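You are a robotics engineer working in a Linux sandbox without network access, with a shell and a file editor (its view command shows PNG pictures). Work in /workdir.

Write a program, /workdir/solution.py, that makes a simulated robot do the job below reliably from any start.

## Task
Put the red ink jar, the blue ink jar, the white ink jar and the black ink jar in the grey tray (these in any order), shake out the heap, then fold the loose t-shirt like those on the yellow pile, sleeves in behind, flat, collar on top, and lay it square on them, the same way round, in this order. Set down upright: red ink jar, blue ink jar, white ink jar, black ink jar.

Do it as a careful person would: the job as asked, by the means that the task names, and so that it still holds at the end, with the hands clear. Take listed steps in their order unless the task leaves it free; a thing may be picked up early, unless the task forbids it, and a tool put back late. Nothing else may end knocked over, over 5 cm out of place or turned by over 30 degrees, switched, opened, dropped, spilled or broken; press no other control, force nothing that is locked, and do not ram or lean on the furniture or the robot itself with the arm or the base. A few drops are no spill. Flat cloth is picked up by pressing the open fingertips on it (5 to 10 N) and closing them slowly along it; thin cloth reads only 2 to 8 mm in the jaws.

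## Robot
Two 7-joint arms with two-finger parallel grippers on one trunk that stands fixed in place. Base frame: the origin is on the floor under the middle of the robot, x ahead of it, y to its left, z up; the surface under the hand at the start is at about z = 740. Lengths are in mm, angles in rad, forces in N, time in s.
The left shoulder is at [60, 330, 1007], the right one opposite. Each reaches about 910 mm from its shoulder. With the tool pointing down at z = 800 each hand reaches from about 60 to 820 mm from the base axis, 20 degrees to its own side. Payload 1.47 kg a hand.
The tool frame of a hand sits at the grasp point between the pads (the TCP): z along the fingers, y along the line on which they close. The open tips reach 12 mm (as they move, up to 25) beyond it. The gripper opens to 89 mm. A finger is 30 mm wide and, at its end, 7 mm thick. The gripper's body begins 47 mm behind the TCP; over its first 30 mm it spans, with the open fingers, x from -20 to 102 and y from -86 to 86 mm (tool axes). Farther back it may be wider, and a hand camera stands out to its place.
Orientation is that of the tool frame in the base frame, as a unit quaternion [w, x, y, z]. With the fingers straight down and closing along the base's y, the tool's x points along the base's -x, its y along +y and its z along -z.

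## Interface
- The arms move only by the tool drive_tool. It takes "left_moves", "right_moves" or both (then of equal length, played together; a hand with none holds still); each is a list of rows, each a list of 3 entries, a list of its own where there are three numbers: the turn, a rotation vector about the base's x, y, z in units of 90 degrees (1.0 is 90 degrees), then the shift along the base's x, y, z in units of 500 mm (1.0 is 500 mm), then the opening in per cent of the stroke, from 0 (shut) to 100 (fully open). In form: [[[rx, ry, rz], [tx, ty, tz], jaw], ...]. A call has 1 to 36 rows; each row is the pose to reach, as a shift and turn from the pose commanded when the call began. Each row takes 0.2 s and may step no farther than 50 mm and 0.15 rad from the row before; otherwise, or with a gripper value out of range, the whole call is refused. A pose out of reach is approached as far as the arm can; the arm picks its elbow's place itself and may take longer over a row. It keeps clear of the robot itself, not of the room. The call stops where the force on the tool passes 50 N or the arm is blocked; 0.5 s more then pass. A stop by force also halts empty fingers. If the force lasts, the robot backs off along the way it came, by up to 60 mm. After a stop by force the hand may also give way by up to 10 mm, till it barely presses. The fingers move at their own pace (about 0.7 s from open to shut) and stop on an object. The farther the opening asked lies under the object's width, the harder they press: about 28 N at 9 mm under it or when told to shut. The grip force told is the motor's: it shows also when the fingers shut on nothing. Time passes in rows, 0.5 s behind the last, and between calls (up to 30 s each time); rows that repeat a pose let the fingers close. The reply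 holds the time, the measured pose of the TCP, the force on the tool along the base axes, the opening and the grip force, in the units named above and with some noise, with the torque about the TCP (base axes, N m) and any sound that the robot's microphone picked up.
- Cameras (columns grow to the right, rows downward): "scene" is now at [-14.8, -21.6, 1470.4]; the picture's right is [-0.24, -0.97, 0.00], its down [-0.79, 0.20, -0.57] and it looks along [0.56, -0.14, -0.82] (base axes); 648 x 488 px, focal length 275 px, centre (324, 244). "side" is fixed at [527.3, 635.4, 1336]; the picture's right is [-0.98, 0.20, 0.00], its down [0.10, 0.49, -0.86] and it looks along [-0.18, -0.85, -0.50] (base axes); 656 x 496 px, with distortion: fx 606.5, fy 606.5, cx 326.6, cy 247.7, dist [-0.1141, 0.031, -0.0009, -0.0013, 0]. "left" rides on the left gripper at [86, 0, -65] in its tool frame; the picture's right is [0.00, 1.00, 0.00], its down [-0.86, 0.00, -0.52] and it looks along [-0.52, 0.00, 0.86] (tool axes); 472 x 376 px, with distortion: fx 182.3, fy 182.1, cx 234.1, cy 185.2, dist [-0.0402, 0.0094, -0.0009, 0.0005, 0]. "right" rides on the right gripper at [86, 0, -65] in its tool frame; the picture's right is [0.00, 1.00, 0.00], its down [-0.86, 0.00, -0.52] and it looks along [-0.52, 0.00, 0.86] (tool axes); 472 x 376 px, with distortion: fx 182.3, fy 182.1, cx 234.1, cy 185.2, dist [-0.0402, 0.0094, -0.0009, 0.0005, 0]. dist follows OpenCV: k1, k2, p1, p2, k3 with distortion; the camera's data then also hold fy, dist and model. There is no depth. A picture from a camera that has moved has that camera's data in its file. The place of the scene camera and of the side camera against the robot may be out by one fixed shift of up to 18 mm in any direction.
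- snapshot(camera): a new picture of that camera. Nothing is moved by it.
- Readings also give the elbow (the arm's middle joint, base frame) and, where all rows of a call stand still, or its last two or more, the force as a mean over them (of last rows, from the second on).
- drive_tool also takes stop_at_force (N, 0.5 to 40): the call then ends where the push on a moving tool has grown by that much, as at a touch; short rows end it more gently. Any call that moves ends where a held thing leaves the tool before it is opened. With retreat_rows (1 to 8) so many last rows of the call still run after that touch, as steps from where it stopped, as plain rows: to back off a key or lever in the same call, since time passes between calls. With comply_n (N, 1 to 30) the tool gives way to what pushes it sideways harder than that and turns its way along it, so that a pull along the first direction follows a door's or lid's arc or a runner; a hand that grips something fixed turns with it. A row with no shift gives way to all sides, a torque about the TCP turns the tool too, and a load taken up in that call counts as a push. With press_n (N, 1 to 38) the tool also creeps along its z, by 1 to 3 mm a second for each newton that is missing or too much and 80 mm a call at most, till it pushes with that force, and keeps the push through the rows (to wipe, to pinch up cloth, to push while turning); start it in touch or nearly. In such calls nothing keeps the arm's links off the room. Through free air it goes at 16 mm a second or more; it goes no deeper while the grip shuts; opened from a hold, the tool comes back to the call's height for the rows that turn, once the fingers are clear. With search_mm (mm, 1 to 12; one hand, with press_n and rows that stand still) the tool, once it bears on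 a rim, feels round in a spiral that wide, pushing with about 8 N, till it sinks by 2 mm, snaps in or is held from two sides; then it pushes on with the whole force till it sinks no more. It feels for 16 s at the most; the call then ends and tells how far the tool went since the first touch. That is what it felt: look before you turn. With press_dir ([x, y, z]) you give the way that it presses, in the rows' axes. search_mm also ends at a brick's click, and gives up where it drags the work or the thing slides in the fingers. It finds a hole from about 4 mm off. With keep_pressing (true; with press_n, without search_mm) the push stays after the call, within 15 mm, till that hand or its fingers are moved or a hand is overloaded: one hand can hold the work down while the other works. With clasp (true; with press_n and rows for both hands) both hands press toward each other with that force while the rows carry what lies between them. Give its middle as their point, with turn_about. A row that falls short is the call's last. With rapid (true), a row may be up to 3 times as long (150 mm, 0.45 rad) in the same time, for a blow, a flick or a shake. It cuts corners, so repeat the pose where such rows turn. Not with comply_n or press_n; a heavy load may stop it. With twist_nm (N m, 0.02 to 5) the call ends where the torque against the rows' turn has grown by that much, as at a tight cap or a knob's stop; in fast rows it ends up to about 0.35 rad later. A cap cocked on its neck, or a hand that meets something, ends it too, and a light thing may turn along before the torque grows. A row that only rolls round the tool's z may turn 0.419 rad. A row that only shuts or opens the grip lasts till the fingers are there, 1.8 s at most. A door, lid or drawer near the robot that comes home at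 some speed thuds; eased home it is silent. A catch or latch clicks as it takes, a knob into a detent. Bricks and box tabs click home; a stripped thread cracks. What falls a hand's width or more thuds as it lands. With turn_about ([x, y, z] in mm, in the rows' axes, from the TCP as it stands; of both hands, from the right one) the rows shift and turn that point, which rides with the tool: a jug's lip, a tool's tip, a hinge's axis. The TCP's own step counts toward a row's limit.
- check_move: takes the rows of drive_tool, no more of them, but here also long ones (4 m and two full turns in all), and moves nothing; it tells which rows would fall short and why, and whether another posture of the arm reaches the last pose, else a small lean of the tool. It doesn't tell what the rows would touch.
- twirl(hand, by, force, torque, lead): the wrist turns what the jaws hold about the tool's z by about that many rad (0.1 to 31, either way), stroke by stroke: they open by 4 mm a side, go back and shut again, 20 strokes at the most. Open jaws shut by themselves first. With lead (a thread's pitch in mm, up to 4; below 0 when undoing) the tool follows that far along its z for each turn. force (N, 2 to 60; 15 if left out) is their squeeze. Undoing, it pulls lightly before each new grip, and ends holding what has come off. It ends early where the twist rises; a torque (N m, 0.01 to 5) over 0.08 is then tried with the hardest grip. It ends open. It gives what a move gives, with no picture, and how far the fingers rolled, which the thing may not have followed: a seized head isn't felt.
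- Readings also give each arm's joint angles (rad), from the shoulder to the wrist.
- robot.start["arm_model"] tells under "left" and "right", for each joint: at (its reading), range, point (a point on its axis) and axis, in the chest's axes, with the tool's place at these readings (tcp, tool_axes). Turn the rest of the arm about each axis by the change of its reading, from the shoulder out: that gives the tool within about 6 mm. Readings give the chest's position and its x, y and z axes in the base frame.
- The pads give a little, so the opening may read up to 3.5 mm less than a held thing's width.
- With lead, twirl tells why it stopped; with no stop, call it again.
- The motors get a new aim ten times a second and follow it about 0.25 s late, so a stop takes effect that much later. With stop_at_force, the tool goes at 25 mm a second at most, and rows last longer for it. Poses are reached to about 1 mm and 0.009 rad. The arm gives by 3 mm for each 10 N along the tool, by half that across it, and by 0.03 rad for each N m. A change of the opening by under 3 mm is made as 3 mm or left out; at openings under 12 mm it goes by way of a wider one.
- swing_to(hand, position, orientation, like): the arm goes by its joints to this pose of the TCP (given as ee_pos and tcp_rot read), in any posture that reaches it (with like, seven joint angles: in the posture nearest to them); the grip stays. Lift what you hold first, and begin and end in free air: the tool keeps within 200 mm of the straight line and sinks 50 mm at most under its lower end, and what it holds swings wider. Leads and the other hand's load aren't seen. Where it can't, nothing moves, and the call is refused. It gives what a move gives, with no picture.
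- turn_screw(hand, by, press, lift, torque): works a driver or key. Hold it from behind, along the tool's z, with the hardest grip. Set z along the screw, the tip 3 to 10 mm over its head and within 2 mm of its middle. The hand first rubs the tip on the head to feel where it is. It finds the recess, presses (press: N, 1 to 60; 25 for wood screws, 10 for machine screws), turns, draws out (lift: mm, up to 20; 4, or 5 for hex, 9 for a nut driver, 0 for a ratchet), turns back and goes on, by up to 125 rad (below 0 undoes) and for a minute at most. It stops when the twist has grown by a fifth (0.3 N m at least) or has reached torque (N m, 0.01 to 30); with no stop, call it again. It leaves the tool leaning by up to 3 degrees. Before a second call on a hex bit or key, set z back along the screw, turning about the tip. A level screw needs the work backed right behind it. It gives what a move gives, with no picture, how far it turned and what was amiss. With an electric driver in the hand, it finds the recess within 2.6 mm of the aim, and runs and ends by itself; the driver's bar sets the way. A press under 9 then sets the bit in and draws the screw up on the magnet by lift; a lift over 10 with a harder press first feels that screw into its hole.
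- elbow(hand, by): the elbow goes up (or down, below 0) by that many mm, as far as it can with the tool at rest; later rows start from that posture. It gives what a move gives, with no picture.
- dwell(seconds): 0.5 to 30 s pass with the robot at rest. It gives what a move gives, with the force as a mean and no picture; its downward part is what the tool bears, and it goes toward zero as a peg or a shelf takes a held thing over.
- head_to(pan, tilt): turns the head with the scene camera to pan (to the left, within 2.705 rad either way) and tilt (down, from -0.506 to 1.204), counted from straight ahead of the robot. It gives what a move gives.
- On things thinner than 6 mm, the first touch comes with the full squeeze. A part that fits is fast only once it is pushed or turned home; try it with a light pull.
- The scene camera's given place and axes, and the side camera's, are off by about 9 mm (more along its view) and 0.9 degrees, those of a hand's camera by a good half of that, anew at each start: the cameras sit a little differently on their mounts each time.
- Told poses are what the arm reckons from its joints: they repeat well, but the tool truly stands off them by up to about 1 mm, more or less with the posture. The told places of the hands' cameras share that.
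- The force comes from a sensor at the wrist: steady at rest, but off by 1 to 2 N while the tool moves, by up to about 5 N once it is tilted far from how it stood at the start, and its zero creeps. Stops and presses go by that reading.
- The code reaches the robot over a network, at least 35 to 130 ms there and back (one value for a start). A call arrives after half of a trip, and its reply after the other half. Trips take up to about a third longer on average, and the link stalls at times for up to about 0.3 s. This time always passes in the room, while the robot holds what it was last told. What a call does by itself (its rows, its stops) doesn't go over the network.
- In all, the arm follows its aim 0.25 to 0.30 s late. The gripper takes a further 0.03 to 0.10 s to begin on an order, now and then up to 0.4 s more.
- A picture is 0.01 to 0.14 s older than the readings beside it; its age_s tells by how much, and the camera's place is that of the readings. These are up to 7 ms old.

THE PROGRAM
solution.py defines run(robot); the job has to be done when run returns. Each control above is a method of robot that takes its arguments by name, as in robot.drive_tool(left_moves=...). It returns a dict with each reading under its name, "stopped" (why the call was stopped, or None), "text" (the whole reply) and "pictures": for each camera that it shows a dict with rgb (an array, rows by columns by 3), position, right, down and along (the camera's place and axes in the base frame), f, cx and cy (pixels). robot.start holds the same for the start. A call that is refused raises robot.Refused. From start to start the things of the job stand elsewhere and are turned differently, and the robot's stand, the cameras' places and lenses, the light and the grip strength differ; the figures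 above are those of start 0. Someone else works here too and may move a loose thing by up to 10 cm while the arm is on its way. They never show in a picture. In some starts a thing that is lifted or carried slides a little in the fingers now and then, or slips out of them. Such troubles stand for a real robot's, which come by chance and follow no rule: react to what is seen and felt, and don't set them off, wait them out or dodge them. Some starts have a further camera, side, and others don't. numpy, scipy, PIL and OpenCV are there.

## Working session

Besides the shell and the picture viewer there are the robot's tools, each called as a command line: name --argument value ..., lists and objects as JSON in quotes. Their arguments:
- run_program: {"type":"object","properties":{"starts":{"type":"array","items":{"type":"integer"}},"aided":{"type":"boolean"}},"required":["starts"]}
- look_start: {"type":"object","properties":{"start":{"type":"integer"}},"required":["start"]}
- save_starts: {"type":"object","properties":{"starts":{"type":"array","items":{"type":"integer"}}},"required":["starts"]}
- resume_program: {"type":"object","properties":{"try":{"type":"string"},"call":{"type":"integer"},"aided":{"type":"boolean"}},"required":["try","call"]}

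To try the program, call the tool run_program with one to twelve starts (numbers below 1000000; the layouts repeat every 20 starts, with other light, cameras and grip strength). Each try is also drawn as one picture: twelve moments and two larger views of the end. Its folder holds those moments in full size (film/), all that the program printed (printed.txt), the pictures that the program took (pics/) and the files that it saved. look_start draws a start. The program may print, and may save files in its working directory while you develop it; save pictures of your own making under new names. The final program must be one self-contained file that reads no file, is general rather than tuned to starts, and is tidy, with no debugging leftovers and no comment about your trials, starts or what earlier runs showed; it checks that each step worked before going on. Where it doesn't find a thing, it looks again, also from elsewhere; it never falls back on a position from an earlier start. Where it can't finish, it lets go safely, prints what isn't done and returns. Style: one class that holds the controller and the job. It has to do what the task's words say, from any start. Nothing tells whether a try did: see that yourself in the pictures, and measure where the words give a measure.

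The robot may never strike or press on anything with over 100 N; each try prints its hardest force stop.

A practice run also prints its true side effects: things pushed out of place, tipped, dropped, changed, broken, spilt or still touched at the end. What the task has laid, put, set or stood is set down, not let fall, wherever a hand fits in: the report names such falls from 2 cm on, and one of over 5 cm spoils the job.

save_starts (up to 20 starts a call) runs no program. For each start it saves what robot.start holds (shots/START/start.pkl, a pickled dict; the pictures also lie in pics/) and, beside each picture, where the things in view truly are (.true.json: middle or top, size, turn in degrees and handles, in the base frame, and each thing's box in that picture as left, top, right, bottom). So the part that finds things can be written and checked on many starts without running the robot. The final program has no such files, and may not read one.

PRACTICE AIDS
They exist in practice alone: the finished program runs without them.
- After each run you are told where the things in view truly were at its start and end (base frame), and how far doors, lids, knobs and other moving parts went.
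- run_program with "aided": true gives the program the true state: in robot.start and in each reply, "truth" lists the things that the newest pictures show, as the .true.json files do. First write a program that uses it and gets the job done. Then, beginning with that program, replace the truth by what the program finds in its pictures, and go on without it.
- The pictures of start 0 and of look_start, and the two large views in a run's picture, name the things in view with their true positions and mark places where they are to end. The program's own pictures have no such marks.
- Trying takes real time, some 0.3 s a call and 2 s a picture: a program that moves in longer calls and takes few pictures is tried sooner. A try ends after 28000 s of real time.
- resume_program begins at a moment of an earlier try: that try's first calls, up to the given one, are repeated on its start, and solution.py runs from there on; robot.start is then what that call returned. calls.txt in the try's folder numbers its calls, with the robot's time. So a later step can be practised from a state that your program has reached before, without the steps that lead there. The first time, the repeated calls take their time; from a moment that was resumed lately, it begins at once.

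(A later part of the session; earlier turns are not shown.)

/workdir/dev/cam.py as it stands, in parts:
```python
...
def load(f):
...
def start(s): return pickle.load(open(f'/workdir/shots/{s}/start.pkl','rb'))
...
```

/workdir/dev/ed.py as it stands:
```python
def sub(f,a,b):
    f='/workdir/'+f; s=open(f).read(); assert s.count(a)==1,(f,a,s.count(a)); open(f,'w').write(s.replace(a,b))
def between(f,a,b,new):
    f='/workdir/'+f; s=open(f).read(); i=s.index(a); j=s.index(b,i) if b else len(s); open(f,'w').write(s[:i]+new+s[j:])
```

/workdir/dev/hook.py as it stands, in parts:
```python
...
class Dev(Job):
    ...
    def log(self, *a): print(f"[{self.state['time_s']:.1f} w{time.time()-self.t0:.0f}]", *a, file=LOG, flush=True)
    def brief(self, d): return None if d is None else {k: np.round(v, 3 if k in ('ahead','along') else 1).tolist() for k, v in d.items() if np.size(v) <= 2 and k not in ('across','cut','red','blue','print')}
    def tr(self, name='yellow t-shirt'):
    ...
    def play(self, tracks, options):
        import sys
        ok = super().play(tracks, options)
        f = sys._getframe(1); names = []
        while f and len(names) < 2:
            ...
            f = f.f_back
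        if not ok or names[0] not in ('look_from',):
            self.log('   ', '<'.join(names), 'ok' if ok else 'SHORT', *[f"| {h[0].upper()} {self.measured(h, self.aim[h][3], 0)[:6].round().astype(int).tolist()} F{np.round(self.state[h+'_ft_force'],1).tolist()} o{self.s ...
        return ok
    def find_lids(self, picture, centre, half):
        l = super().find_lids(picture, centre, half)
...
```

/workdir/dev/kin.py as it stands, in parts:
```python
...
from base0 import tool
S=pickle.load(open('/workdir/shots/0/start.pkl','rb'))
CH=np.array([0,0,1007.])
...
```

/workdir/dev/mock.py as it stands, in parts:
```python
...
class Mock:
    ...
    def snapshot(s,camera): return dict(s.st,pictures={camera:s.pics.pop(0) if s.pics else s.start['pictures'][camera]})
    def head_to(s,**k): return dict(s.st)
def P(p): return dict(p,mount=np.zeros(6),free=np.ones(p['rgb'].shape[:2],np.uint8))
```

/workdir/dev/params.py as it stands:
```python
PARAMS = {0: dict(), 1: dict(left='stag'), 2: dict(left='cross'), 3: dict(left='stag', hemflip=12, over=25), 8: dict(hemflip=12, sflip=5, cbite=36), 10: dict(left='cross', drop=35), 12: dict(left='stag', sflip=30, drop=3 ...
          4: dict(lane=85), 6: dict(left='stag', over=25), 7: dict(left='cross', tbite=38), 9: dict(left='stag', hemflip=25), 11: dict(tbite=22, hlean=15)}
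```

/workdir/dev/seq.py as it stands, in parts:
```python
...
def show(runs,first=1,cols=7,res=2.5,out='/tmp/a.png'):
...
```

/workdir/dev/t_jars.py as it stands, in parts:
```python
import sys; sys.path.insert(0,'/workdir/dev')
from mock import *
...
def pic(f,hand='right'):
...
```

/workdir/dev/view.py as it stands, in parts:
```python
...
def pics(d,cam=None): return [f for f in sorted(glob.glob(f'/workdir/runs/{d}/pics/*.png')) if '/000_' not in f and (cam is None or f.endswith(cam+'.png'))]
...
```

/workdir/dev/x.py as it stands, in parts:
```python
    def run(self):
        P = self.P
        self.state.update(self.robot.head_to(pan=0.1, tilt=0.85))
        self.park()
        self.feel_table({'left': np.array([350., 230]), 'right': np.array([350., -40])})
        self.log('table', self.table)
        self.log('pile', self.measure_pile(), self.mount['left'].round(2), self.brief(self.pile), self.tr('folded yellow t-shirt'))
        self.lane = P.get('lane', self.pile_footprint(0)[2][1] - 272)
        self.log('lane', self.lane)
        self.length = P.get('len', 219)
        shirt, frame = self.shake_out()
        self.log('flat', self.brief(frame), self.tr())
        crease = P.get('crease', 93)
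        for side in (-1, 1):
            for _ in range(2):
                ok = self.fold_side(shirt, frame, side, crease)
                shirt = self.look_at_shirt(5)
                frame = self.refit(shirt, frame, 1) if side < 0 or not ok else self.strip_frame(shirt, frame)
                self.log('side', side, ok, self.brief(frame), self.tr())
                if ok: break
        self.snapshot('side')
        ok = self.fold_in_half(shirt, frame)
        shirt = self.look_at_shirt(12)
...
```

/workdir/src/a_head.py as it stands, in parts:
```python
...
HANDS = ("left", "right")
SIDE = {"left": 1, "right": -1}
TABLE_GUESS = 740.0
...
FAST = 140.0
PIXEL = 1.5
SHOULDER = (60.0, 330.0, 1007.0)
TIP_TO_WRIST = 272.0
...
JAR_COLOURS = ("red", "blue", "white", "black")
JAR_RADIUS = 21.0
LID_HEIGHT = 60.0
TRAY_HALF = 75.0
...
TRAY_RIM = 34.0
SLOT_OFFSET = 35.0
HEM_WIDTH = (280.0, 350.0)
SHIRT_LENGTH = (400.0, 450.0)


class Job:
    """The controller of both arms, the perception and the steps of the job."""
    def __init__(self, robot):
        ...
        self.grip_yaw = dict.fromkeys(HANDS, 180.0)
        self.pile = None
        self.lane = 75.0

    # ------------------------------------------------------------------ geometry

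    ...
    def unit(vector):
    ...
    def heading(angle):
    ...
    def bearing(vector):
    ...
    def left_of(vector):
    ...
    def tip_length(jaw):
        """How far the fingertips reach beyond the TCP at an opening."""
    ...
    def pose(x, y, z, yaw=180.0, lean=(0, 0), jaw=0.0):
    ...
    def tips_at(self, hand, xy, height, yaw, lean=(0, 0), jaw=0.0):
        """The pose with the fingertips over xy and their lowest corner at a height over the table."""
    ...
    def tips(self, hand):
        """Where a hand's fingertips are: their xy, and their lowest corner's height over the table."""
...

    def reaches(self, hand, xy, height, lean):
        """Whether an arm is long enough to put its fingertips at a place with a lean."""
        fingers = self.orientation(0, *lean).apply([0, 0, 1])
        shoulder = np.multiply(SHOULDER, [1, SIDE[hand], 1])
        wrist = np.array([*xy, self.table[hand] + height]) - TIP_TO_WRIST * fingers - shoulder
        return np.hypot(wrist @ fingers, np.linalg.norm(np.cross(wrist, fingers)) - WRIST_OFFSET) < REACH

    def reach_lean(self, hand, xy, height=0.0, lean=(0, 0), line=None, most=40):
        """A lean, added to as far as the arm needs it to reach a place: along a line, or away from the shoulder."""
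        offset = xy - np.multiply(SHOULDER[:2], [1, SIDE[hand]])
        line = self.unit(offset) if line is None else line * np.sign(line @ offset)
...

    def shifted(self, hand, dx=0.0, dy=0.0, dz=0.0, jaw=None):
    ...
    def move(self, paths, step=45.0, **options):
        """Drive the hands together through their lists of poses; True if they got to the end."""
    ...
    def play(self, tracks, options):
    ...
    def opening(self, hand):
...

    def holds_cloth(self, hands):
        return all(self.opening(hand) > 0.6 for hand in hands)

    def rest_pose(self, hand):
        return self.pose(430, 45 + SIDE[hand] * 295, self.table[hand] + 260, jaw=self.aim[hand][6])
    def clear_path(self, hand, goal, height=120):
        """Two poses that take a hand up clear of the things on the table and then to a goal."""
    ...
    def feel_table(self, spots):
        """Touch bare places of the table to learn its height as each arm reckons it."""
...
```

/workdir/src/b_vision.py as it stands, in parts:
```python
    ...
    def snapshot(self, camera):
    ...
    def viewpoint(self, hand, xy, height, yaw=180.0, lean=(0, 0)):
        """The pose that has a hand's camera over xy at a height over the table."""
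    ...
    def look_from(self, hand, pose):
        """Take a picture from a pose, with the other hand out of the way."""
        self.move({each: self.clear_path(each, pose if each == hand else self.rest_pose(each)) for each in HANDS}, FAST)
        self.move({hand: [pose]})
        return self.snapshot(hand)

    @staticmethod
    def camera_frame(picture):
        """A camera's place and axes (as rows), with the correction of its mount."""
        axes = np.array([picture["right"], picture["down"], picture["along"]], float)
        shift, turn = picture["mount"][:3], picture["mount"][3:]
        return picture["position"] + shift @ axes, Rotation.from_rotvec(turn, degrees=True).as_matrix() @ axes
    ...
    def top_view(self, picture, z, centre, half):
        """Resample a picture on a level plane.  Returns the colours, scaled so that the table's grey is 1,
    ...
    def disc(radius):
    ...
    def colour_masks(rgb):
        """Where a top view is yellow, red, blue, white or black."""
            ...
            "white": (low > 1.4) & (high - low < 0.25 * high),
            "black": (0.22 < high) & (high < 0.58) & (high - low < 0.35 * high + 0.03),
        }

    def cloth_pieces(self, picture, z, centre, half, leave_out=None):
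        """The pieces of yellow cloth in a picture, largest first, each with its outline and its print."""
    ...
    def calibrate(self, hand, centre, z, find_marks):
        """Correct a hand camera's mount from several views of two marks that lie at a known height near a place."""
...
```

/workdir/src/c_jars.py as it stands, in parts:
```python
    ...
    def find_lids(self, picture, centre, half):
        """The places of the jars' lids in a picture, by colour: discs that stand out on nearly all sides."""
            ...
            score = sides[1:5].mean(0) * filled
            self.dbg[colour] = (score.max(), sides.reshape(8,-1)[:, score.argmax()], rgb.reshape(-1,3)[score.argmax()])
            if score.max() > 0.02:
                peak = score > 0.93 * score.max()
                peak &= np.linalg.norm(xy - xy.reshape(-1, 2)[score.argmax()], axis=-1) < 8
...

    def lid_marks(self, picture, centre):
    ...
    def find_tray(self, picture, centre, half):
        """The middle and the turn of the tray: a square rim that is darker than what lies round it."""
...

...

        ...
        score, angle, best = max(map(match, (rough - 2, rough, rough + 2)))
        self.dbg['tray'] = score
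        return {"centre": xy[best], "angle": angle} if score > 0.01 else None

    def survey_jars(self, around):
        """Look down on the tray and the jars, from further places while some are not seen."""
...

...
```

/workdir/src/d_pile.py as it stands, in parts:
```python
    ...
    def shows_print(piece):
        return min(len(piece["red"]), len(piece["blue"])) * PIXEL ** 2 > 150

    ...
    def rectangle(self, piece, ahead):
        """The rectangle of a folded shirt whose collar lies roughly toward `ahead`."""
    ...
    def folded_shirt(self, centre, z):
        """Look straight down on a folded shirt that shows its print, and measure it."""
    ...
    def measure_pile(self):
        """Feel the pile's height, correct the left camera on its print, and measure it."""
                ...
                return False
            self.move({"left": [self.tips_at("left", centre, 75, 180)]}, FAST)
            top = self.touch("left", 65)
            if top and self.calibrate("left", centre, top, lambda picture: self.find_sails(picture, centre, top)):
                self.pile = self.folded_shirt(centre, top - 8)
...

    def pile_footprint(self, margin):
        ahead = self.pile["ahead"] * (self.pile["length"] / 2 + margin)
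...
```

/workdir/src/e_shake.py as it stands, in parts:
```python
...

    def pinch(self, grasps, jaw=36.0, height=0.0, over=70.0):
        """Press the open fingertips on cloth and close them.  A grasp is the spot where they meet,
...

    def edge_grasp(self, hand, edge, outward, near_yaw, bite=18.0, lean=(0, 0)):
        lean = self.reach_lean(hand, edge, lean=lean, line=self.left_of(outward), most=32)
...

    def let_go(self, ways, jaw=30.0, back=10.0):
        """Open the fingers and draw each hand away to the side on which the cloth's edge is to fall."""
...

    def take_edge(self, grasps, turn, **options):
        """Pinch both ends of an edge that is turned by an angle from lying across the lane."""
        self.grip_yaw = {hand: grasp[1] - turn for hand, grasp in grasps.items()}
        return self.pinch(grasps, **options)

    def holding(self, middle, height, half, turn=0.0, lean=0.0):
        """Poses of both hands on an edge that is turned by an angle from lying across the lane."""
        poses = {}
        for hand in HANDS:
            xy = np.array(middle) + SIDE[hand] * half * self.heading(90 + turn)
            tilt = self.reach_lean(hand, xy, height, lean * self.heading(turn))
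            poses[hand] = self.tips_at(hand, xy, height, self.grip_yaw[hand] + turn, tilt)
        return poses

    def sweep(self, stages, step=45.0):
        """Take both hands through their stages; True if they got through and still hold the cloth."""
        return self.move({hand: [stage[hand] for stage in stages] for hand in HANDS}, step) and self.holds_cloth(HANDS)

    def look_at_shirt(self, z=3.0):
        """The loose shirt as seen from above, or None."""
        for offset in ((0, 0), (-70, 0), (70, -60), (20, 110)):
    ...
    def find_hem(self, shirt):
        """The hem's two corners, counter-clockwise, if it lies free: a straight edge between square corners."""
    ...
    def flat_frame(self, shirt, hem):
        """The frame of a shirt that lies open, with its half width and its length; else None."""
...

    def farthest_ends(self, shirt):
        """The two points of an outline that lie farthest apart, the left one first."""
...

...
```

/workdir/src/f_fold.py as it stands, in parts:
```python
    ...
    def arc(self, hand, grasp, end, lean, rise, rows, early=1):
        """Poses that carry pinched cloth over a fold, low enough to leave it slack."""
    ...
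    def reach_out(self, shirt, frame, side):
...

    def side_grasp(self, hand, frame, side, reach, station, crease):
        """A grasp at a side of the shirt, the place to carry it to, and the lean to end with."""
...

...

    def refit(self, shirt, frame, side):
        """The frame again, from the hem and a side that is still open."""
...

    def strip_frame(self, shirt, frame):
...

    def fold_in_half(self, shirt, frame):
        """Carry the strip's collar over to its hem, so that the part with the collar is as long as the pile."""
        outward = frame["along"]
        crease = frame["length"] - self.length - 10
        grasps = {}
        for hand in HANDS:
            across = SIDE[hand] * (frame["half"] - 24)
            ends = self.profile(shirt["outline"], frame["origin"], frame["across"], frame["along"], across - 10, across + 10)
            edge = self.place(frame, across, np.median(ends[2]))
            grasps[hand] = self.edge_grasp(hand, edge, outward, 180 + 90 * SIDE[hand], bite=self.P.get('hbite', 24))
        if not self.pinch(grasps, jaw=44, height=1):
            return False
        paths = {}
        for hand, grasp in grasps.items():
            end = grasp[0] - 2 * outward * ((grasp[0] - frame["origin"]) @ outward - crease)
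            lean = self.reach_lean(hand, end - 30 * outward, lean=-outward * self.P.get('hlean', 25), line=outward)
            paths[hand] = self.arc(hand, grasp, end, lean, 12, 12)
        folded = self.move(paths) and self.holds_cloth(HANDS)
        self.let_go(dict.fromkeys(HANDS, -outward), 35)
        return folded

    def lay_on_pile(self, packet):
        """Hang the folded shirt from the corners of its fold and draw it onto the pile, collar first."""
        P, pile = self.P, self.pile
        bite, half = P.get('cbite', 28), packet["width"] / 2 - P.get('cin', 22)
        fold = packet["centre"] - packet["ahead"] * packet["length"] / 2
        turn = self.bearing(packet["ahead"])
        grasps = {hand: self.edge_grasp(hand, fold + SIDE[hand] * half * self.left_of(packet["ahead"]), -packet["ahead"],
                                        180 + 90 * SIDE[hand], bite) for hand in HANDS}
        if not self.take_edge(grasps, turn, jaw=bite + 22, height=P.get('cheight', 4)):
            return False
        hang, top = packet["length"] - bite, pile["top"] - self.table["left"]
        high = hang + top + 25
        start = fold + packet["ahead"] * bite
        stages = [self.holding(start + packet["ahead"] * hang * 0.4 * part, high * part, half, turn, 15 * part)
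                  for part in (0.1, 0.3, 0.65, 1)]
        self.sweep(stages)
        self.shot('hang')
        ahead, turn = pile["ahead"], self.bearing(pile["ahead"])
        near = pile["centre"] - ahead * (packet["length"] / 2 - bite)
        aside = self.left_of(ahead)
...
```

View /tmp/a.png

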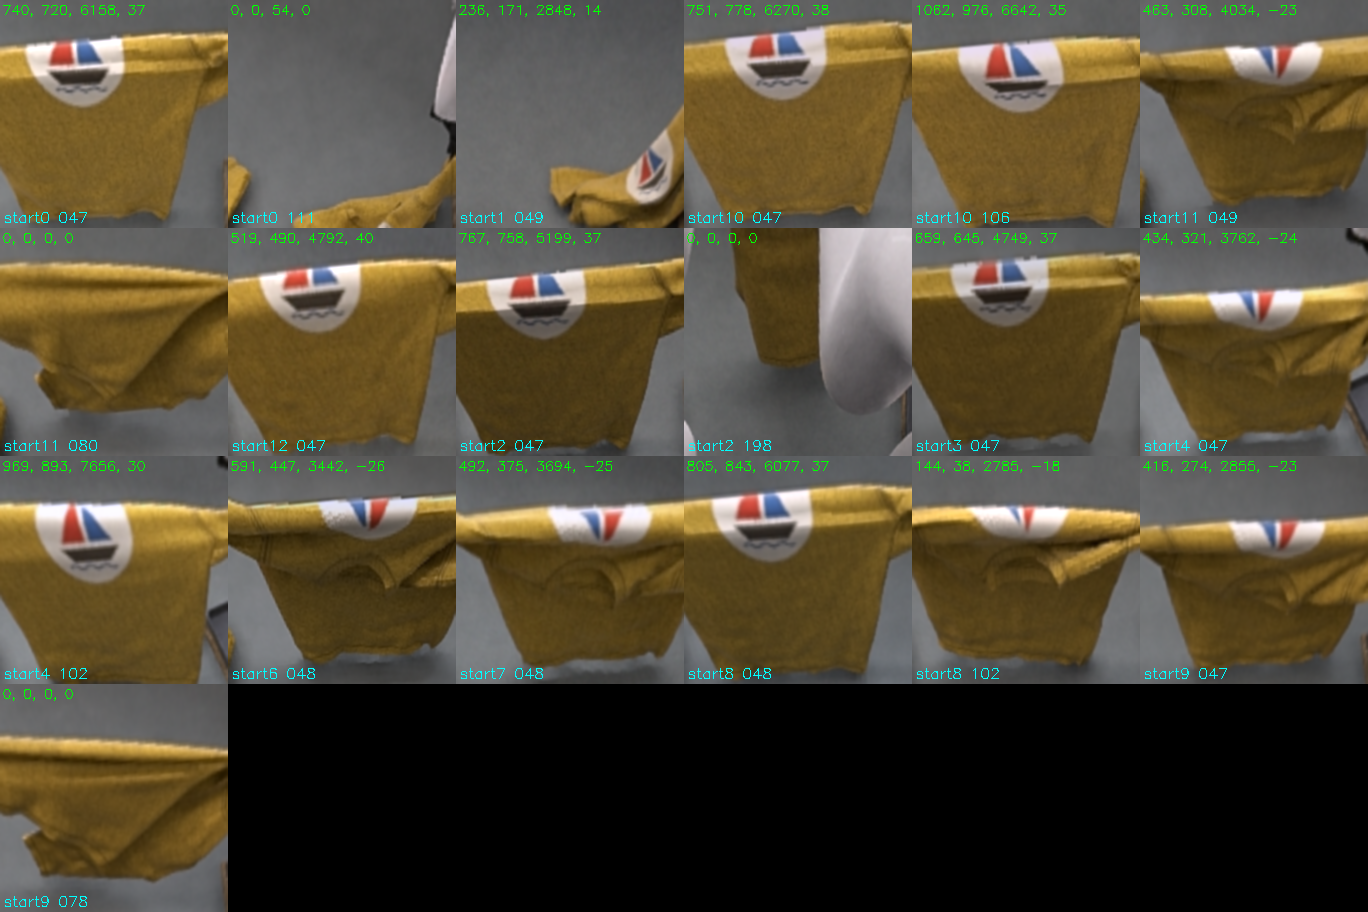

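```bash
cd /workdir; python - <<'E'
import sys; sys.path.insert(0,'/workdir/dev')
from ed import *
import pickle
print([k for k in pickle.load(open('shots/0/start.pkl','rb')).keys()])
# ---------------- head
sub('src/a_head.py','''        self.pile = None
        self.lane = 75.0
''','''        self.pile = None
        self.lane = None
        self.tray_side = None
''')
sub('src/a_head.py','''    def reaches(self, hand, xy, height, lean):''','''    @staticmethod
    def shoulder(hand):
        return np.multiply(SHOULDER, [1, SIDE[hand], 1])

    def reaches(self, hand, xy, height, lean):''')
sub('src/a_head.py','''        shoulder = np.multiply(SHOULDER, [1, SIDE[hand], 1])
        wrist = np.array([*xy, self.table[hand] + height]) - TIP_TO_WRIST * fingers - shoulder
''','''        wrist = np.array([*xy, self.table[hand] + height]) - TIP_TO_WRIST * fingers - self.shoulder(hand)
''')
sub('src/a_head.py','offset = xy - np.multiply(SHOULDER[:2], [1, SIDE[hand]])','offset = xy - self.shoulder(hand)[:2]')
between('src/a_head.py','    def holds_cloth',None,'''    def raise_elbows(self):
        """Bring an elbow that has wandered to a side back up, where it is clear of the wall and the other arm."""
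        for hand in HANDS:
            aside = self.left_of(self.unit(self.aim[hand][:2] - self.shoulder(hand)[:2]))
            if abs((self.state[f"{hand}_elbow"] - self.shoulder(hand))[:2] @ aside) > 60:
                self.state.update(self.robot.elbow(hand=hand, by=200))

    def rest_pose(self, hand):
        return self.pose(470, 45 + SIDE[hand] * 295, self.table[hand] + 260, jaw=self.aim[hand][6])

    def travel(self, **goals):
        """Take the hands up clear of the things on the table, and then to their goals or else to rest."""
        for _ in range(2):
            self.raise_elbows()
            if self.move({hand: [self.shifted(hand, dz=max(0, self.table[hand] + 120 - self.aim[hand][2])),
                                 goals.get(hand, self.rest_pose(hand))] for hand in HANDS}, FAST):
                self.raise_elbows()
                return True
        return False

    def touch(self, hand, xy, expected):
        """Feel with the shut fingers for a surface at about a height over the table; its z, or None."""
        if not self.travel(**{hand: self.tips_at(hand, xy, max(expected + 60, 100), 180)}):
            return None
        self.move({hand: [self.tips_at(hand, xy, expected + 22, 180)]}, 20)
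        touched = not self.move({hand: [self.shifted(hand, dz=-45)]}, 3, stop_at_force=3)
        z = self.aim[hand][2] - self.tip_length(0) + 0.1 * self.state[f"{hand}_ft_force"][2]
        self.move({hand: [self.shifted(hand, dz=40)]})
        return z if touched else None

''')
# ---------------- vision
sub('src/b_vision.py','''        self.move({each: self.clear_path(each, pose if each == hand else self.rest_pose(each)) for each in HANDS}, FAST)
        self.move({hand: [pose]})
''','''        if self.travel(**{hand: pose}):
            self.move({hand: [pose]})
''')
sub('src/b_vision.py','''            "black":''','''            "grey": (0.75 < low) & (high < 1.25) & (high - low < 0.15),
            "black":''')
sub('src/b_vision.py','''    @staticmethod
    def profile(''','''    def feel_table(self):
        """Touch a bare place of the table to learn its height as each arm reckons it."""
        for spot in ((520, 60), (620, 0), (450, 150)):
            picture = self.look_from("left", self.viewpoint("left", spot, 500, lean=(11, 0)))
            rgb, valid, xy = self.top_view(picture, TABLE_GUESS, spot, 400)
            bare = cv2.morphologyEx((self.colour_masks(rgb)["grey"] & valid).astype(np.uint8), cv2.MORPH_CLOSE, self.disc(3))
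            room = cv2.distanceTransform(bare, cv2.DIST_L2, 5) * PIXEL
            for hand in HANDS:
                room *= np.linalg.norm(xy - self.shoulder(hand)[:2], axis=-1) < 680
            if room.max() > 35:
                heights = {hand: self.touch(hand, xy.reshape(-1, 2)[room.argmax()], 0) for hand in HANDS}
                if all(heights.values()) and np.ptp(list(heights.values())) < 3:
                    self.table = heights
                    return True
        return False

    @staticmethod
    def profile(''')
# ---------------- jars
sub('src/c_jars.py','''            self.dbg[colour] = (score.max(), sides.reshape(8,-1)[:, score.argmax()], rgb.reshape(-1,3)[score.argmax()])
            if score.max() > 0.02:
                peak = score > 0.93 * score.max()''','''            if score.max() > 0.33:
                peak = score > 0.9 * score.max()''')
sub('src/c_jars.py','''        self.dbg['tray'] = score
        return {"centre": xy[best], "angle": angle} if score > 0.01 else None
''','''        if score < 0.09:
            return None
        corners = [xy[best] + 2 ** 0.5 * self.heading(angle + 45 + 90 * quarter) * TRAY_HALF for quarter in range(4)]
        return {"centre": xy[best], "angle": angle, "corners": np.array(corners)}
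''')
between('src/c_jars.py','    def survey_jars',None,'''    def survey_jars(self, around, wanted):
        """Look down on the tray and the jars, from further places while the tray or a wanted jar is not seen."""
        lids, tray = {}, None
        for offset in ((0, 0), (-80, 50), (80, 30), (-20, 170), (150, 200), (0, 400)):
            spot = around + offset
            picture = self.look_from("right", self.viewpoint("right", spot + [45, 0], 360, lean=(14, 0)))
            lids = {**self.find_lids(picture, spot, 260), **lids}
            tray = tray or self.find_tray(picture, spot, 260)
            if tray and all(colour in lids for colour in wanted):
                break
        return lids, tray

    def grasp_yaw(self, neighbours):
        """The yaw at which the open fingers keep farthest from neighbours, given as offsets from the jar."""
        def room(yaw):
            across, closing = self.heading(yaw), self.heading(yaw + 90)
            gaps = [np.hypot(max(abs(offset @ across) - 15, 0), max(abs(offset @ closing) - 48, 0)) - JAR_RADIUS
                    for offset in neighbours]
            return min(gaps + [22]) - 0.01 * abs(yaw - 180)
        return max(range(120, 251, 5), key=room)

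    def holds_jar(self):
        return abs(self.opening("right") - 2 * JAR_RADIUS) < 5

    def take_jar(self, colour, xy, yaw):
        """Look at a jar from right above it and grip it by its lid; returns its place, or None."""
        hand = "right"
        picture = self.look_from(hand, self.viewpoint(hand, xy, LID_HEIGHT + 125, yaw))
        seen = self.find_lids(picture, xy, 70).get(colour)
        if seen is None or np.linalg.norm(seen - xy) > 20:
            return None
        over, near, down = (self.tips_at(hand, seen, height, yaw, jaw=68)
                            for height in (LID_HEIGHT + 35, LID_HEIGHT + 10, TRAY_RIM + 4))
        if self.move({hand: [over, near]}) and self.move({hand: [down]}, 5, stop_at_force=5):
            self.move({hand: [self.shifted(hand, jaw=0)]})
            if self.holds_jar():
                return seen
            self.move({hand: [self.shifted(hand, jaw=68)]})
        return None

    def carry_jar(self, xy, slot, others):
        """Carry the jar low to a slot of the tray and set it down by touch; True if it got there."""
        hand, way = "right", slot - xy
        in_the_way = any(np.linalg.norm(xy + way * np.clip((place - xy) @ way / (way @ way), 0, 1) - place) < 50
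                         for place in others)
        lift = LID_HEIGHT + 2 if in_the_way else TRAY_RIM - 1
        lowest = self.aim[hand][2] - 14
        carried = self.move({hand: [self.shifted(hand, dz=lift), self.shifted(hand, *way, lift),
                                    self.shifted(hand, *way, 14)]}, 35)
        if self.holds_jar():
            self.move({hand: [self.shifted(hand, dz=lowest - self.aim[hand][2])]}, 3, stop_at_force=3)
        carried = carried and self.holds_jar()
        self.move({hand: [self.shifted(hand, jaw=58)]})
        return carried

    def jar_stands_at(self, xy):
        """Whether the fingers feel the lid of an upright jar in the tray at a place."""
        top = self.touch("right", xy, LID_HEIGHT - 10)
        return top is not None and abs(top - self.table["right"] - LID_HEIGHT - 4) < 4

    def put_jars_in_tray(self):
        """Stand each jar in a corner of the tray, the nearest jar first and the farthest corners first."""
        around, placed, calibrated = np.array([490.0, -250.0]), {}, False
        for _ in range(14):
            lids, tray = self.survey_jars(around, [colour for colour in JAR_COLOURS if colour not in placed])
            if tray is None:
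                return False
            around = (tray["centre"] + np.mean([tray["centre"], *lids.values()], 0)) / 2
            if not calibrated and not placed and "red" in lids and "blue" in lids:
                centre = (lids["red"] + lids["blue"]) / 2
                calibrated = self.calibrate("right", centre, self.table["right"] + LID_HEIGHT - 1,
                                            lambda picture: self.lid_marks(picture, centre))
                self.tray_side = np.array([xy + [0, 2 * JAR_RADIUS] for xy in lids.values()])
                continue
            places = {**{colour: tray["centre"] + offset for colour, offset in placed.items()}, **lids}
            slots = tray["centre"] + (tray["corners"] - tray["centre"]) * SLOT_OFFSET / TRAY_HALF
            placed = {colour: xy - tray["centre"] for colour, xy in places.items()
                      if np.linalg.norm(slots - xy, axis=1).min() < 14}
            waiting = [colour for colour in places if colour not in placed]
            if not waiting:
                self.tray_side = np.vstack([self.tray_side, tray["corners"]])
                return len(placed) == len(JAR_COLOURS)
            colour = min(waiting, key=lambda name: np.linalg.norm(places[name] - tray["centre"]))
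            xy = places.pop(colour)
            free = [slot for slot in slots if all(np.linalg.norm(slot - place) > 50 for place in places.values())]
            if not free:
                return False
            onward = self.unit(tray["centre"] - np.mean([lids[name] for name in waiting], 0) + 1e-3)
            last_row = max(slot @ onward for slot in free) - SLOT_OFFSET
            slot = min((slot for slot in free if slot @ onward > last_row), key=lambda slot: np.linalg.norm(slot - xy))
            xy = self.take_jar(colour, xy, self.grasp_yaw([place - end for place in places.values() for end in (xy, slot)]))
            if xy is not None and self.carry_jar(xy, slot, places.values()) and self.jar_stands_at(slot):
                placed[colour] = slot - tray["centre"]
        return False

''')
sub('src/a_head.py','self.tray_side = None','self.tray_side = np.zeros((0, 2))')
# ---------------- pile
sub('src/d_pile.py','* PIXEL ** 2 > 150','* PIXEL ** 2 > 30')
sub('src/d_pile.py','''            self.move({"left": [self.tips_at("left", centre, 75, 180)]}, FAST)
            top = self.touch("left", 65)
''','''            top = self.touch("left", centre, 45)
''')
sub('src/d_pile.py','''    def pile_footprint(self, margin):''','''    def find_lane(self):
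        """The y of the line between the pile and the tray along which the open shirt has room, sleeves near."""
        def room(points):
            return np.where(points[:, 0] < 480, SLEEVE_REACH, HEM_WIDTH[1] / 2)
        pile = self.pile_footprint(0)
        return (np.min(pile[:, 1] - room(pile)) + 2 * np.max(self.tray_side[:, 1] + room(self.tray_side))) / 3

    def pile_footprint(self, margin):''')
sub('src/a_head.py','SHIRT_LENGTH = (400.0, 450.0)','SHIRT_LENGTH = (400.0, 450.0)\nSLEEVE_REACH = 245.0')
# ---------------- shake
sub('src/e_shake.py','''    def pinch(self, grasps''','''    def holds_cloth(self, hands):
        return all(0.6 < self.opening(hand) < 16 for hand in hands)

    def pinch(self, grasps''')
between('src/e_shake.py','    def take_edge','    def holding','''    def take_edge(self, grasps, turn, **options):
        """Pinch both ends of an edge that is turned by an angle from lying across the lane."""
        self.grip_yaw = {hand: grasp[1] - turn for hand, grasp in grasps.items()}
        return self.pinch(grasps, **options)

    def set_down(self):
        """After a mishap: lower what the hands still hold onto the lane and let go of it."""
        self.raise_elbows()
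        holders = [hand for hand in HANDS if self.holds_cloth([hand])]
        if len(holders) == 1:
            hand = holders[0]
            xy = np.array([540, self.lane - SIDE[hand] * 30])
            self.travel(**{hand: self.tips_at(hand, xy, max(self.tips(hand)[1], 100), self.aim[hand][3])})
            self.move({hand: [self.tips_at(hand, xy, 25, self.aim[hand][3])]})
        elif holders:
            half = min(np.linalg.norm(self.tips("left")[0] - self.tips("right")[0]) / 2, 170)
            self.sweep([self.holding((520, self.lane), height, half) for height in (max(self.tips("left")[1], 100), 25)])
        self.let_go(dict.fromkeys(holders or HANDS, np.zeros(2)))

''')
between('src/e_shake.py','    def farthest_ends',None,'''    def far_ends(self, shirt, across):
        """The two points of the shirt that lie farthest apart on the free table; or, with `across`, the point
        that lies farthest from the line between those and the one of them that is farther from it."""
        outline = shirt["outline"]
        points = outline[np.abs(outline[:, 1] - self.lane) < SLEEVE_REACH - 10][::3]
        spans = np.linalg.norm(points[:, None] - points, axis=-1)
        ends = points[list(np.unravel_index(spans.argmax(), spans.shape))]
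        if not across:
            return ends
        third = points[np.abs((points - ends[0]) @ self.left_of(ends[1] - ends[0])).argmax()]
        return third, max(ends, key=lambda end: np.linalg.norm(end - third))

    def print_side(self, shirt, left):
        """1 if the print shows with its red sail toward `left`, -1 if the other way round, 0 if it does not show."""
        return self.shows_print(shirt) and np.sign((shirt["red"].mean(0) - shirt["blue"].mean(0)) @ left)

    def stretch_by_ends(self, ends):
        """Take two ends of the shirt, lift them and draw them apart till it is taut; returns half the span."""
        line, bite = self.unit(ends[0] - ends[1]), 38
        turn = (self.bearing(line) + 90) % 360 - 180
        grasps = {hand: self.edge_grasp(hand, end, SIDE[hand] * line, 180 + turn, bite) for hand, end in zip(HANDS, ends)}
        if not self.take_edge(grasps, turn, jaw=bite + 7, height=3, over=130):
            return None
        middle, half = np.mean(ends, 0), max(np.linalg.norm(ends[0] - ends[1]) / 2 - bite, 110)
        if self.sweep([self.holding(middle + ([520, self.lane] - middle) * part, 280 * part ** 0.5, half, turn * (1 - part))
                       for part in (0.25, 0.5, 0.75, 1)], 80):
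            self.raise_elbows()
            self.move({hand: [self.shifted(hand, dy=SIDE[hand] * (270 - half))] for hand in HANDS}, 5, stop_at_force=2.5)
            if self.holds_cloth(HANDS):
                return (self.tips("left")[0][1] - self.tips("right")[0][1]) / 2 - 5
        self.set_down()
        return None

    def spread_by_ends(self, ends, red_side=np.zeros(2)):
        """Stretch and shake the shirt between two of its ends and lay it on its face: along the lane if the head's
        camera sees it facing the robot, else across it, so that the hem can be taken with the other hands."""
        ends = sorted(ends, key=lambda xy: -self.bearing(xy))
        half = self.stretch_by_ends(ends)
        if half is None:
            return
        pieces = self.cloth_pieces(self.snapshot("scene"), self.table["left"] + 220, (520, self.lane), 170)
        facing = (bool(pieces) and self.print_side(pieces[0], [0, 1])) or red_side @ (ends[0] - ends[1])
        self.log('  facing', facing, round(half))
        P = self.P
        if facing >= 0:
            turn, first, last = 0, np.array([690, self.lane]), np.array([390, self.lane])
            if P.get('away'):
                first, last = np.array([385, self.lane]), np.array([675, self.lane])
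            stages = [self.holding(first, height, half) for height in (365, 365, 305, 365, 365)]
        else:
            turn, last = 90, np.array([510, max(self.lane - 110, -45)])
            first = last + [0, P.get('siderun', 130)]
            stages = [self.holding((520, self.lane), height, half) for height in (365, 305, 365, 365)]
            stages += [self.holding(first, 330, half - 20, angle) for angle in (30, 60, 90, 90)]
        stages += [self.holding(first + (last - first) * part, 315 - 305 * part, half - 20 * max(part, turn > 0), turn)
                   for part in (0, 0.14, 0.28, 0.42, 0.56, 0.7, 0.83, 0.93, 1)]
        if self.sweep(stages, 80):
            self.let_go({hand: SIDE[hand] * self.heading(turn + 90) for hand in HANDS}, back=0)
        else:
            self.set_down()

    def lay_out_by_hem(self, corners, outward):
        """Hang the shirt from the corners of its hem, shake it, and draw it out along the lane."""
        line = self.unit(corners[0] - corners[1])
        turn = (self.bearing(line) + 90) % 360 - 180
        grasps = {hand: self.edge_grasp(hand, corner - SIDE[hand] * line * 14, outward, (90 if turn > 25 else 270) + turn)
                  for hand, corner in zip(HANDS, corners)}
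        if not self.take_edge(grasps, turn):
            return
        middle, half = np.mean(corners, 0), np.linalg.norm(corners[0] - corners[1]) / 2 - 13
        lifted = self.sweep([self.holding(middle + ([540, self.lane] - middle) * part, 5 + 260 * part, half, turn * (1 - part))
                             for part in (0.25, 0.5, 0.75, 1)], 90)
        self.raise_elbows()
        stations = {1: [(570, 465), (570, 425), (570, 465), (570, 465), (510, 465), (460, 465), (410, 465), (377, 455), (353, 445),
                        (330, 435), (330, 435), (340, 417), (350, 400), (385, 372)],
                    2: [(400, 465), (400, 425), (400, 465), (400, 465), (377, 455), (353, 445), (330, 435), (330, 435), (340, 417), (350, 400), (385, 372)],
                    3: [(600, 465), (600, 425), (600, 465), (600, 465), (560, 400), (500, 350), (430, 340), (360, 350), (330, 400),
                        (330, 435), (330, 435), (340, 417), (350, 400), (385, 372)]}[self.P.get('hang', 1)]
        stations += [(420 + 270 * i / 7, 345 - 295 * i / 7) for i in range(8)] + [(712, 28), (733, 7)]
        if lifted and self.sweep([self.holding((x, self.lane), height, half, lean=10) for x, height in stations], 90):
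            self.let_go(dict.fromkeys(HANDS, np.array([1.0, 0.0])))
        else:
            self.set_down()

    def shake_out(self):
        """Work the heap until the shirt lies open along the lane, face down and with its collar near."""
        spreads, hung = 0, False
        for _ in range(10):
            shirt = self.look_at_shirt()
            if shirt is None:
                return None
            hem = self.find_hem(shirt)
            if hem is None:
                self.spread_by_ends(self.far_ends(shirt, across=spreads % 3 > 0))
                spreads, hung = spreads + 1, False
                continue
            left = self.unit(hem[0] - hem[1])
            outward = self.left_of(left)
            face_up = self.print_side(shirt, left) > 0
            frame = self.flat_frame(shirt, hem) if hung and not self.shows_print(shirt) else None
            if frame and frame["along"][0] < -0.97:
                return shirt, frame
            corners = hem if face_up else hem[::-1]
            hung = self.bearing(corners[0]) > self.bearing(corners[1]) - 3
            if hung:
                self.lay_out_by_hem(corners, outward)
            else:
                top = shirt["outline"][(hem[0] - shirt["outline"]) @ outward > 120]
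                self.spread_by_ends(top[[(top @ left).argmax(), (top @ left).argmin()]], corners[0] - corners[1])
        return None

''')
E
python - <<'E'
import numpy as np
# hem CCW, inside on the left of hem0->hem1; hem near: hem0=(400,200), hem1=(400,-100): left_of((0,-1))=(1,0) inside OK
left=np.array([0,1.]); print('outward',np.array([-left[1],left[0]]))
E
```

```text
['stopped', 'text', 'time_s', 'left_ee_pos', 'left_tcp_rot', 'left_ft_force', 'left_ft_torque', 'left_opening', 'left_grip_force', 'left_joint angles', 'left_elbow', 'right_ee_pos', 'right_tcp_rot', 'right_ft_force', 'right_ft_torque', 'right_opening', 'right_grip_force', 'right_joint angles', 'right_elbow', 'chest position', 'chest axes', 'head pan, tilt', 'pictures', 'arm_model']
outward [-1.  0.]
```

```bash
cd /workdir; python - <<'E'
import sys; sys.path.insert(0,'/workdir/dev')
from ed import *
between('src/f_fold.py','    def side_grasp','    def refit','''    def side_fold(self, hand, frame, side, reach, station, crease, lean):
        """A grasp at a side of the shirt, and the arc that folds it in about a crease."""
        outward, ahead = side * frame["across"], -frame["along"]
        grasp = self.edge_grasp(hand, self.place(frame, side * reach, station), outward, 180, lean=ahead * (lean @ ahead))
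        end = grasp[0] - outward * 2 * (reach - BITE - crease)
        lean = self.reach_lean(hand, end - 30 * outward, lean=lean, line=ahead)
        return grasp, self.arc(hand, grasp, end, lean, 7 if hand == "left" else 12, 8, early=4)

    def fold_side(self, shirt, frame, side):
        """Fold one side in: the right hand takes the sleeve and makes room, then the left one takes the hem's corner."""
        stations, reach = self.reach_out(shirt, frame, side)
        tip = reach[stations > 250].max()
        sleeve = np.median(stations[(stations > 250) & (reach > tip - 6)])
        outward, crease = side * frame["across"], self.P.get('crease', 87)
        self.log('  ends', round(tip), round(sleeve), np.median(reach[stations < 40]).round())
        cuff, cuff_arc = self.side_fold("right", frame, side, tip - 3, sleeve, crease - self.P.get('scor', 7), self.P.get('sflip', 20) * outward)
        corner, corner_arc = self.side_fold("left", frame, side, np.median(reach[stations < 40]), 18, crease + self.P.get('hcor', 4),
                                            -22 * frame["along"])
        self.travel(left=self.rest_pose("left") + [0, 110 * (side + 1), 0, 0, 0, 0, 0])
        if not self.pinch({"right": cuff}):
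            return False
        self.move({"right": cuff_arc[1:2]})
        self.move({"left": [self.tips_at("left", corner[0], 150, *corner[1:3], 36)]}, FAST)
        if not self.pinch({"left": corner}):
            self.move({"right": [cuff_arc[0], self.tips_at("right", cuff[0], 8, *cuff[1:3])]})
            self.let_go({"right": outward})
            return False
        self.move({"left": corner_arc, "right": cuff_arc[1:2] + cuff_arc[1:]})
        self.let_go(dict.fromkeys(HANDS, -outward))
        return True

''')
between('src/f_fold.py','    def fold_in_half',None,'''    def fold_in_half(self, shirt, frame):
        """Carry the strip's collar over to its hem, so that the part with the collar is as long as the pile."""
        outward = frame["along"]
        crease = frame["length"] - self.pile["length"] - self.P.get('longer', 30)
        grasps = {}
        for hand in HANDS:
            across = SIDE[hand] * max(frame["half"] - 22, 64)
            ends = self.profile(shirt["outline"], frame["origin"], frame["across"], frame["along"], across - 10, across + 10)
            edge = self.place(frame, across, np.median(ends[2]))
            grasps[hand] = self.edge_grasp(hand, edge, outward, 180 + 90 * SIDE[hand], bite=self.P.get('hbite', 24))
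        if not self.pinch(grasps, jaw=44, height=1):
            return False
        paths = {}
        for hand, grasp in grasps.items():
            end = grasp[0] - 2 * outward * ((grasp[0] - frame["origin"]) @ outward - crease)
            lean = self.reach_lean(hand, end - 30 * outward, lean=-outward * self.P.get('hlean', 25), line=outward)
            paths[hand] = self.arc(hand, grasp, end, lean, 12, 12)
        self.move(paths)
        self.let_go(dict.fromkeys(HANDS, -outward), 35)
        return True

    def misfit(self, packet):
        """How far a folded shirt is from the pile's size or from a rectangle, as a share of what is allowed."""
        offsets = packet["outline"] - packet["centre"]
        beyond = max(np.abs(offsets @ packet["ahead"]).max() - packet["length"] / 2,
                     np.abs(offsets @ self.left_of(packet["ahead"])).max() - packet["width"] / 2)
        self.log('  misfit', round(beyond), round(packet['width']), round(packet['length']))
        return max(abs(packet["width"] - self.pile["width"]) / 25, abs(packet["length"] - self.pile["length"]) / 25, beyond / 15)

    def fold(self, shirt, frame):
        """Fold both sides onto the back and then the collar over; returns the folded shirt if it is neat."""
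        for side in (-1, 1):
            for _ in range(3):
                folded = self.fold_side(shirt, frame, side)
                shirt = self.look_at_shirt(5)
                if shirt is None:
                    return None
                if folded:
                    break
                frame = self.refit(shirt, frame, side)
            frame = self.refit(shirt, frame, 1) if side < 0 else self.strip_frame(shirt, frame)
            reach = self.reach_out(shirt, frame, side)[1]
            self.log('side', side, folded, reach[::9].round().tolist(), self.brief(frame), self.tr())
            if np.abs(reach - self.pile["width"] / 2).max() > self.P.get('tol', 40):
                return None
        for _ in range(3):
            folded = self.fold_in_half(shirt, frame)
            shirt = self.look_at_shirt(15 if folded else 5)
            if shirt is None:
                return None
            if folded:
                packet = dict(shirt, **self.rectangle(shirt, self.rectangle(shirt, -frame["along"])["ahead"]))
                self.log('half', self.brief(packet), self.tr())
                return packet if self.print_side(packet, [0, 1]) > 0 and self.misfit(packet) < self.P.get('neat', 3) else None
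            frame = self.strip_frame(shirt, frame)
        return None

    # --------------------------------------------------------- laying on the pile

    def lay_on_pile(self, packet, base=0.0):
        """Hang the folded shirt from the corners of its fold and draw it onto the pile, collar first."""
        P, pile = self.P, self.pile
        bite, half = P.get('cbite', 28), max(packet["width"] / 2 - P.get('cin', 20), 64)
        fold = packet["centre"] - packet["ahead"] * packet["length"] / 2
        turn = self.bearing(packet["ahead"])
        grasps = {hand: self.edge_grasp(hand, fold + SIDE[hand] * half * self.left_of(packet["ahead"]), -packet["ahead"],
                                        180 + 90 * SIDE[hand], bite) for hand in HANDS}
        if not self.take_edge(grasps, turn, jaw=bite + 22, height=base + 4, over=base + 80):
            return False
        hang, top = packet["length"] - bite, pile["top"] - self.table["left"]
        high = hang + top + 25
        start = fold + packet["ahead"] * bite
        stages = [self.holding(start + packet["ahead"] * hang * 0.4 * part * (base == 0), base + (high - base) * part, half, turn, 15 * part)
                  for part in (0.1, 0.3, 0.65, 1)]
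        ahead, turn = pile["ahead"], self.bearing(pile["ahead"])
        near = pile["centre"] - ahead * (packet["length"] / 2 - bite + 3)
        corner, run = near - self.left_of(ahead) * half, hang - 15
        while run > hang / 2 and not self.reaches("right", corner + ahead * run, hang + top,
                                                  self.reach_lean("right", corner + ahead * run, hang + top, ahead * 15)):
            run -= 5
        self.log('  run', round(run), round(hang))
        stages += [self.holding(near + ahead * run, high, half, turn, 15)] * 3
        if not self.sweep(stages):
            self.set_down()
            return False
        stages = []
        for part in np.arange(0, 11) / 10:
            bulge = P.get('bulge', 0.3) * part * (1 - part)
            stages.append(self.holding(near + ahead * min(run, hang * (1 - part - bulge)), top + 4 + hang * (1 - part + bulge), half, turn,
                                       15 + (P.get('drop', 20) - 15) * part))
        self.sweep(stages)
        self.let_go(dict.fromkeys(HANDS, -ahead), 30, back=P.get('back', 15))
        return True

''')
sub('src/a_head.py','most=40','most=50')
sub('src/a_head.py','SLEEVE_REACH = 245.0','SLEEVE_REACH = 245.0\nBITE = 18.0')
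sub('src/e_shake.py','bite=18.0','bite=BITE')
open('/workdir/dev/x.py','w').write('''
    def run(self):
        P = self.P
        self.state.update(self.robot.head_to(pan=0.1, tilt=0.85))
        self.log('table', self.feel_table(), self.table)
        self.log('jars', self.put_jars_in_tray(), self.mount['right'].round(2))
        self.log('pile', self.measure_pile(), self.mount['left'].round(2), self.brief(self.pile), self.tr('folded yellow t-shirt'))
        self.lane = self.find_lane()
        self.log('lane', self.lane)
        if P.get('dry'):
            return self.dry_run()
        shirt, frame = self.shake_out()
        self.log('flat', self.brief(frame), self.tr())
        packet = self.fold(shirt, frame)
        ok = self.lay_on_pile(packet)
        res = self.folded_shirt(self.pile['centre'], self.pile['top'] + 15)
        self.log('laid', ok, self.brief(res), res and self.misfit(res), self.tr(), self.tr('folded yellow t-shirt'))
        self.look_from('right', self.viewpoint('right', self.pile['centre'] + [-20, -300], 150, 260, (6, 62)))
        self.look_from('left', self.viewpoint('left', self.pile['centre'] + [-170, 0], 230, 180, (40, 0)))
        self.travel()

''')
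s=open('/workdir/dev/hook.py').read()
s=s.replace("        if not ok or names[0] not in ('look_from',):","        if not ok or names[0] not in ('look_from','travel','touch') or self.dry:")
s=s.replace("""g{self.state[h+'_grip_force']}" +""","""g{self.state[h+'_grip_force']} E{np.round(self.state[h+'_elbow']).astype(int).tolist()}" + (f" J{np.round(self.state[h+'_joint angles'],1).tolist()}" if self.dry or not ok else '') +""")
s=s.replace("self.state['text'][:300]","self.state['text'][-260:]")
s=s.replace("        ok = super().play(tracks, options)","""        if self.dry:
            for h, t in tracks.items():
                for p in t: p[2] = max(p[2], 895)
        ok = super().play(tracks, options)""")
s=s.replace("    def find_lids(","""    dry = False
    def raise_elbows(self):
        b = [np.round(self.state[h+'_elbow']).tolist() for h in HANDS]; t = self.state['time_s']
        super().raise_elbows()
        if self.state['time_s'] != t: self.log('    ELBOW', b, [np.round(self.state[h+'_elbow']).tolist() for h in HANDS], round(self.state['time_s']-t, 1))
    def dry_run(self):
        self.dry = True
        self.holds_cloth = lambda hands: True
        half=[(160,0),(160,250),(190,262),(240,332),(178,365),(50,421),(0,402)]
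        pts=half+[(-u,a) for u,a in half[-2::-1]]
        L = self.lane
        def mk(o,al):
            al=np.array(al,float); ac=np.array([al[1],-al[0]]); Q=np.array([np.array(o)+u*ac+a*al for u,a in pts])
            return {'outline':np.concatenate([np.linspace(Q[i],Q[(i+1)%len(Q)],int(np.linalg.norm(Q[i]-Q[(i+1)%len(Q)])/1.5),endpoint=False) for i in range(len(Q))])}
        look = lambda: self.look_from("left", self.viewpoint("left", (550, self.lane), 530, lean=(11, 0)))
        mv = self.move
        def move(paths, step=45.0, **o):
            if o.get('stop_at_force') == 2.5: return mv({h: [self.pose(self.aim[h][0], L + SIDE[h]*210, *self.aim[h][2:4])] for h in HANDS})
            return mv(paths, step, **o)
        self.move = move
        self.cloth_pieces = lambda *a: []
        A = lambda *a: np.array(a, float)
        look()
        if self.P['dry'] == 'B':
            self.spread_by_ends([A(470, L+130), A(600, L-60)], A(0, -1)); look()
            self.lay_out_by_hem([A(350, 150), A(670, 150)], A(0, 1)); look()
        else:
            self.spread_by_ends([A(470, L+130), A(600, L-60)], A(0, 1)); look()
            self.lay_out_by_hem([A(690, L+160), A(690, L-160)], A(1, 0)); look()
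        s=mk((755,L),(-1,0)); f=self.flat_frame(s,Job.find_hem(self,s))
        for side in (-1, 1): self.fold_side(s, f, side); look()
        self.fold_in_half(s, dict(f, half=87)); look()
        self.lay_on_pile(dict(centre=A(675, L), ahead=A(1, 0), length=218, width=178)); look()
        self.dry = False
        self.look_from('right', self.viewpoint('right', self.pile['centre'] + [-20, -300], 150, 260, (6, 62)))
        self.look_from('left', self.viewpoint('left', self.pile['centre'] + [-170, 0], 230, 180, (40, 0)))
        self.travel()
    def find_lids(""")
open('/workdir/dev/hook.py','w').write(s)
open('/workdir/dev/params.py','w').write("PARAMS = {k: dict(dry='B' if k in (4,6,7,9,11,13,14,19) else 'A') for k in range(20)}\n\n")
s=open('/workdir/dev/mock.py').read()
s=s.replace("    def head_to","    def elbow(s,**k): return dict(s.st)\n    def head_to")
open('/workdir/dev/mock.py','w').write(s)
E
sh dev/build.sh; cat > dev/t_mock.py <<'E'
import sys; sys.path.insert(0,'/workdir/dev')
from mock import *
for d,c,a in (('A',(505,425),3),('B',(519,421),29),('B',(497,436),-11)):
    J=solution.Dev(Mock(0)); J.P={'dry':d}; J.lane=60; J.travel()
    J.pile=dict(centre=np.array(c,float),ahead=J.heading(a),top=780,length=206,width=177)
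    J.dry_run(); print(d,J.state['time_s'])
E
python dev/t_mock.py; grep " run " /tmp/mock/log.txt; cat > /tmp/t.py <<'E'
import sys; sys.path.insert(0,'/workdir/dev')
from t_jars import *
for r in ('010_start0','010_start4','010_start9','010_start8'):
    f=[f for f in pics(r,'left') if load(f)['position'][2]>1230][0]
    p=pic(f,'left'); J.look_from=lambda *a: p; J.touch=lambda h,xy,e: print(r,h,xy) or 740
    print(J.feel_table())
E
python /tmp/t.py
```

```text
   far right [754. -87. 963.] 647
   far right [754. -87. 963.] 647
   far right [422. 296. 895.] 643
   far right [422. 296. 895.] 643
   far right [422. 296. 895.] 643
   far right [422. 296. 895.] 643
   far right [422. 296. 895.] 643
   far right [422. 296. 895.] 643
   far right [422. 296. 895.] 643
A 103.4
   far right [710. -45. 896.] 648
   far right [710. -45. 896.] 648
   far right [710. -45. 917.] 653
   far right [710. -45. 960.] 665
   far right [710. -45. 960.] 665
   far right [754. -87. 963.] 647
   far right [754. -87. 963.] 647
   far right [422. 296. 895.] 643
   far right [422. 296. 895.] 643
   far right [422. 296. 895.] 643
   far right [422. 296. 895.] 643
   far right [422. 296. 895.] 643
   far right [422. 296. 895.] 643
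   far right [422. 296. 895.] 643
B 105.80000000000001
   far right [710. -45. 896.] 648
   far right [710. -45. 896.] 648
   far right [710. -45. 917.] 653
   far right [710. -45. 960.] 665
   far right [710. -45. 960.] 665
   far right [754. -87. 963.] 647
   far right [754. -87. 963.] 647
   far right [422. 296. 895.] 643
   far right [422. 296. 895.] 643
   far right [422. 296. 895.] 643
   far right [422. 296. 895.] 643
   far right [422. 296. 895.] 643
   far right [422. 296. 895.] 643
   far right [422. 296. 895.] 643
   far right [361. 386. 966.] 644
   far right [361. 386. 966.] 644
B 105.4
[85.2 w0]   run 175 190
[87.2 w0]   run 150 190
[87.2 w0]   run 175 190
010_start0 left [420.  -71.5]
010_start0 right [420.  -71.5]
True
010_start4 left [408. -79.]
010_start4 right [408. -79.]
True
010_start9 left [ 363.  -134.5]
010_start9 right [ 363.  -134.5]
True
010_start8 left [415.5 -86.5]
010_start8 right [415.5 -86.5]
True
```

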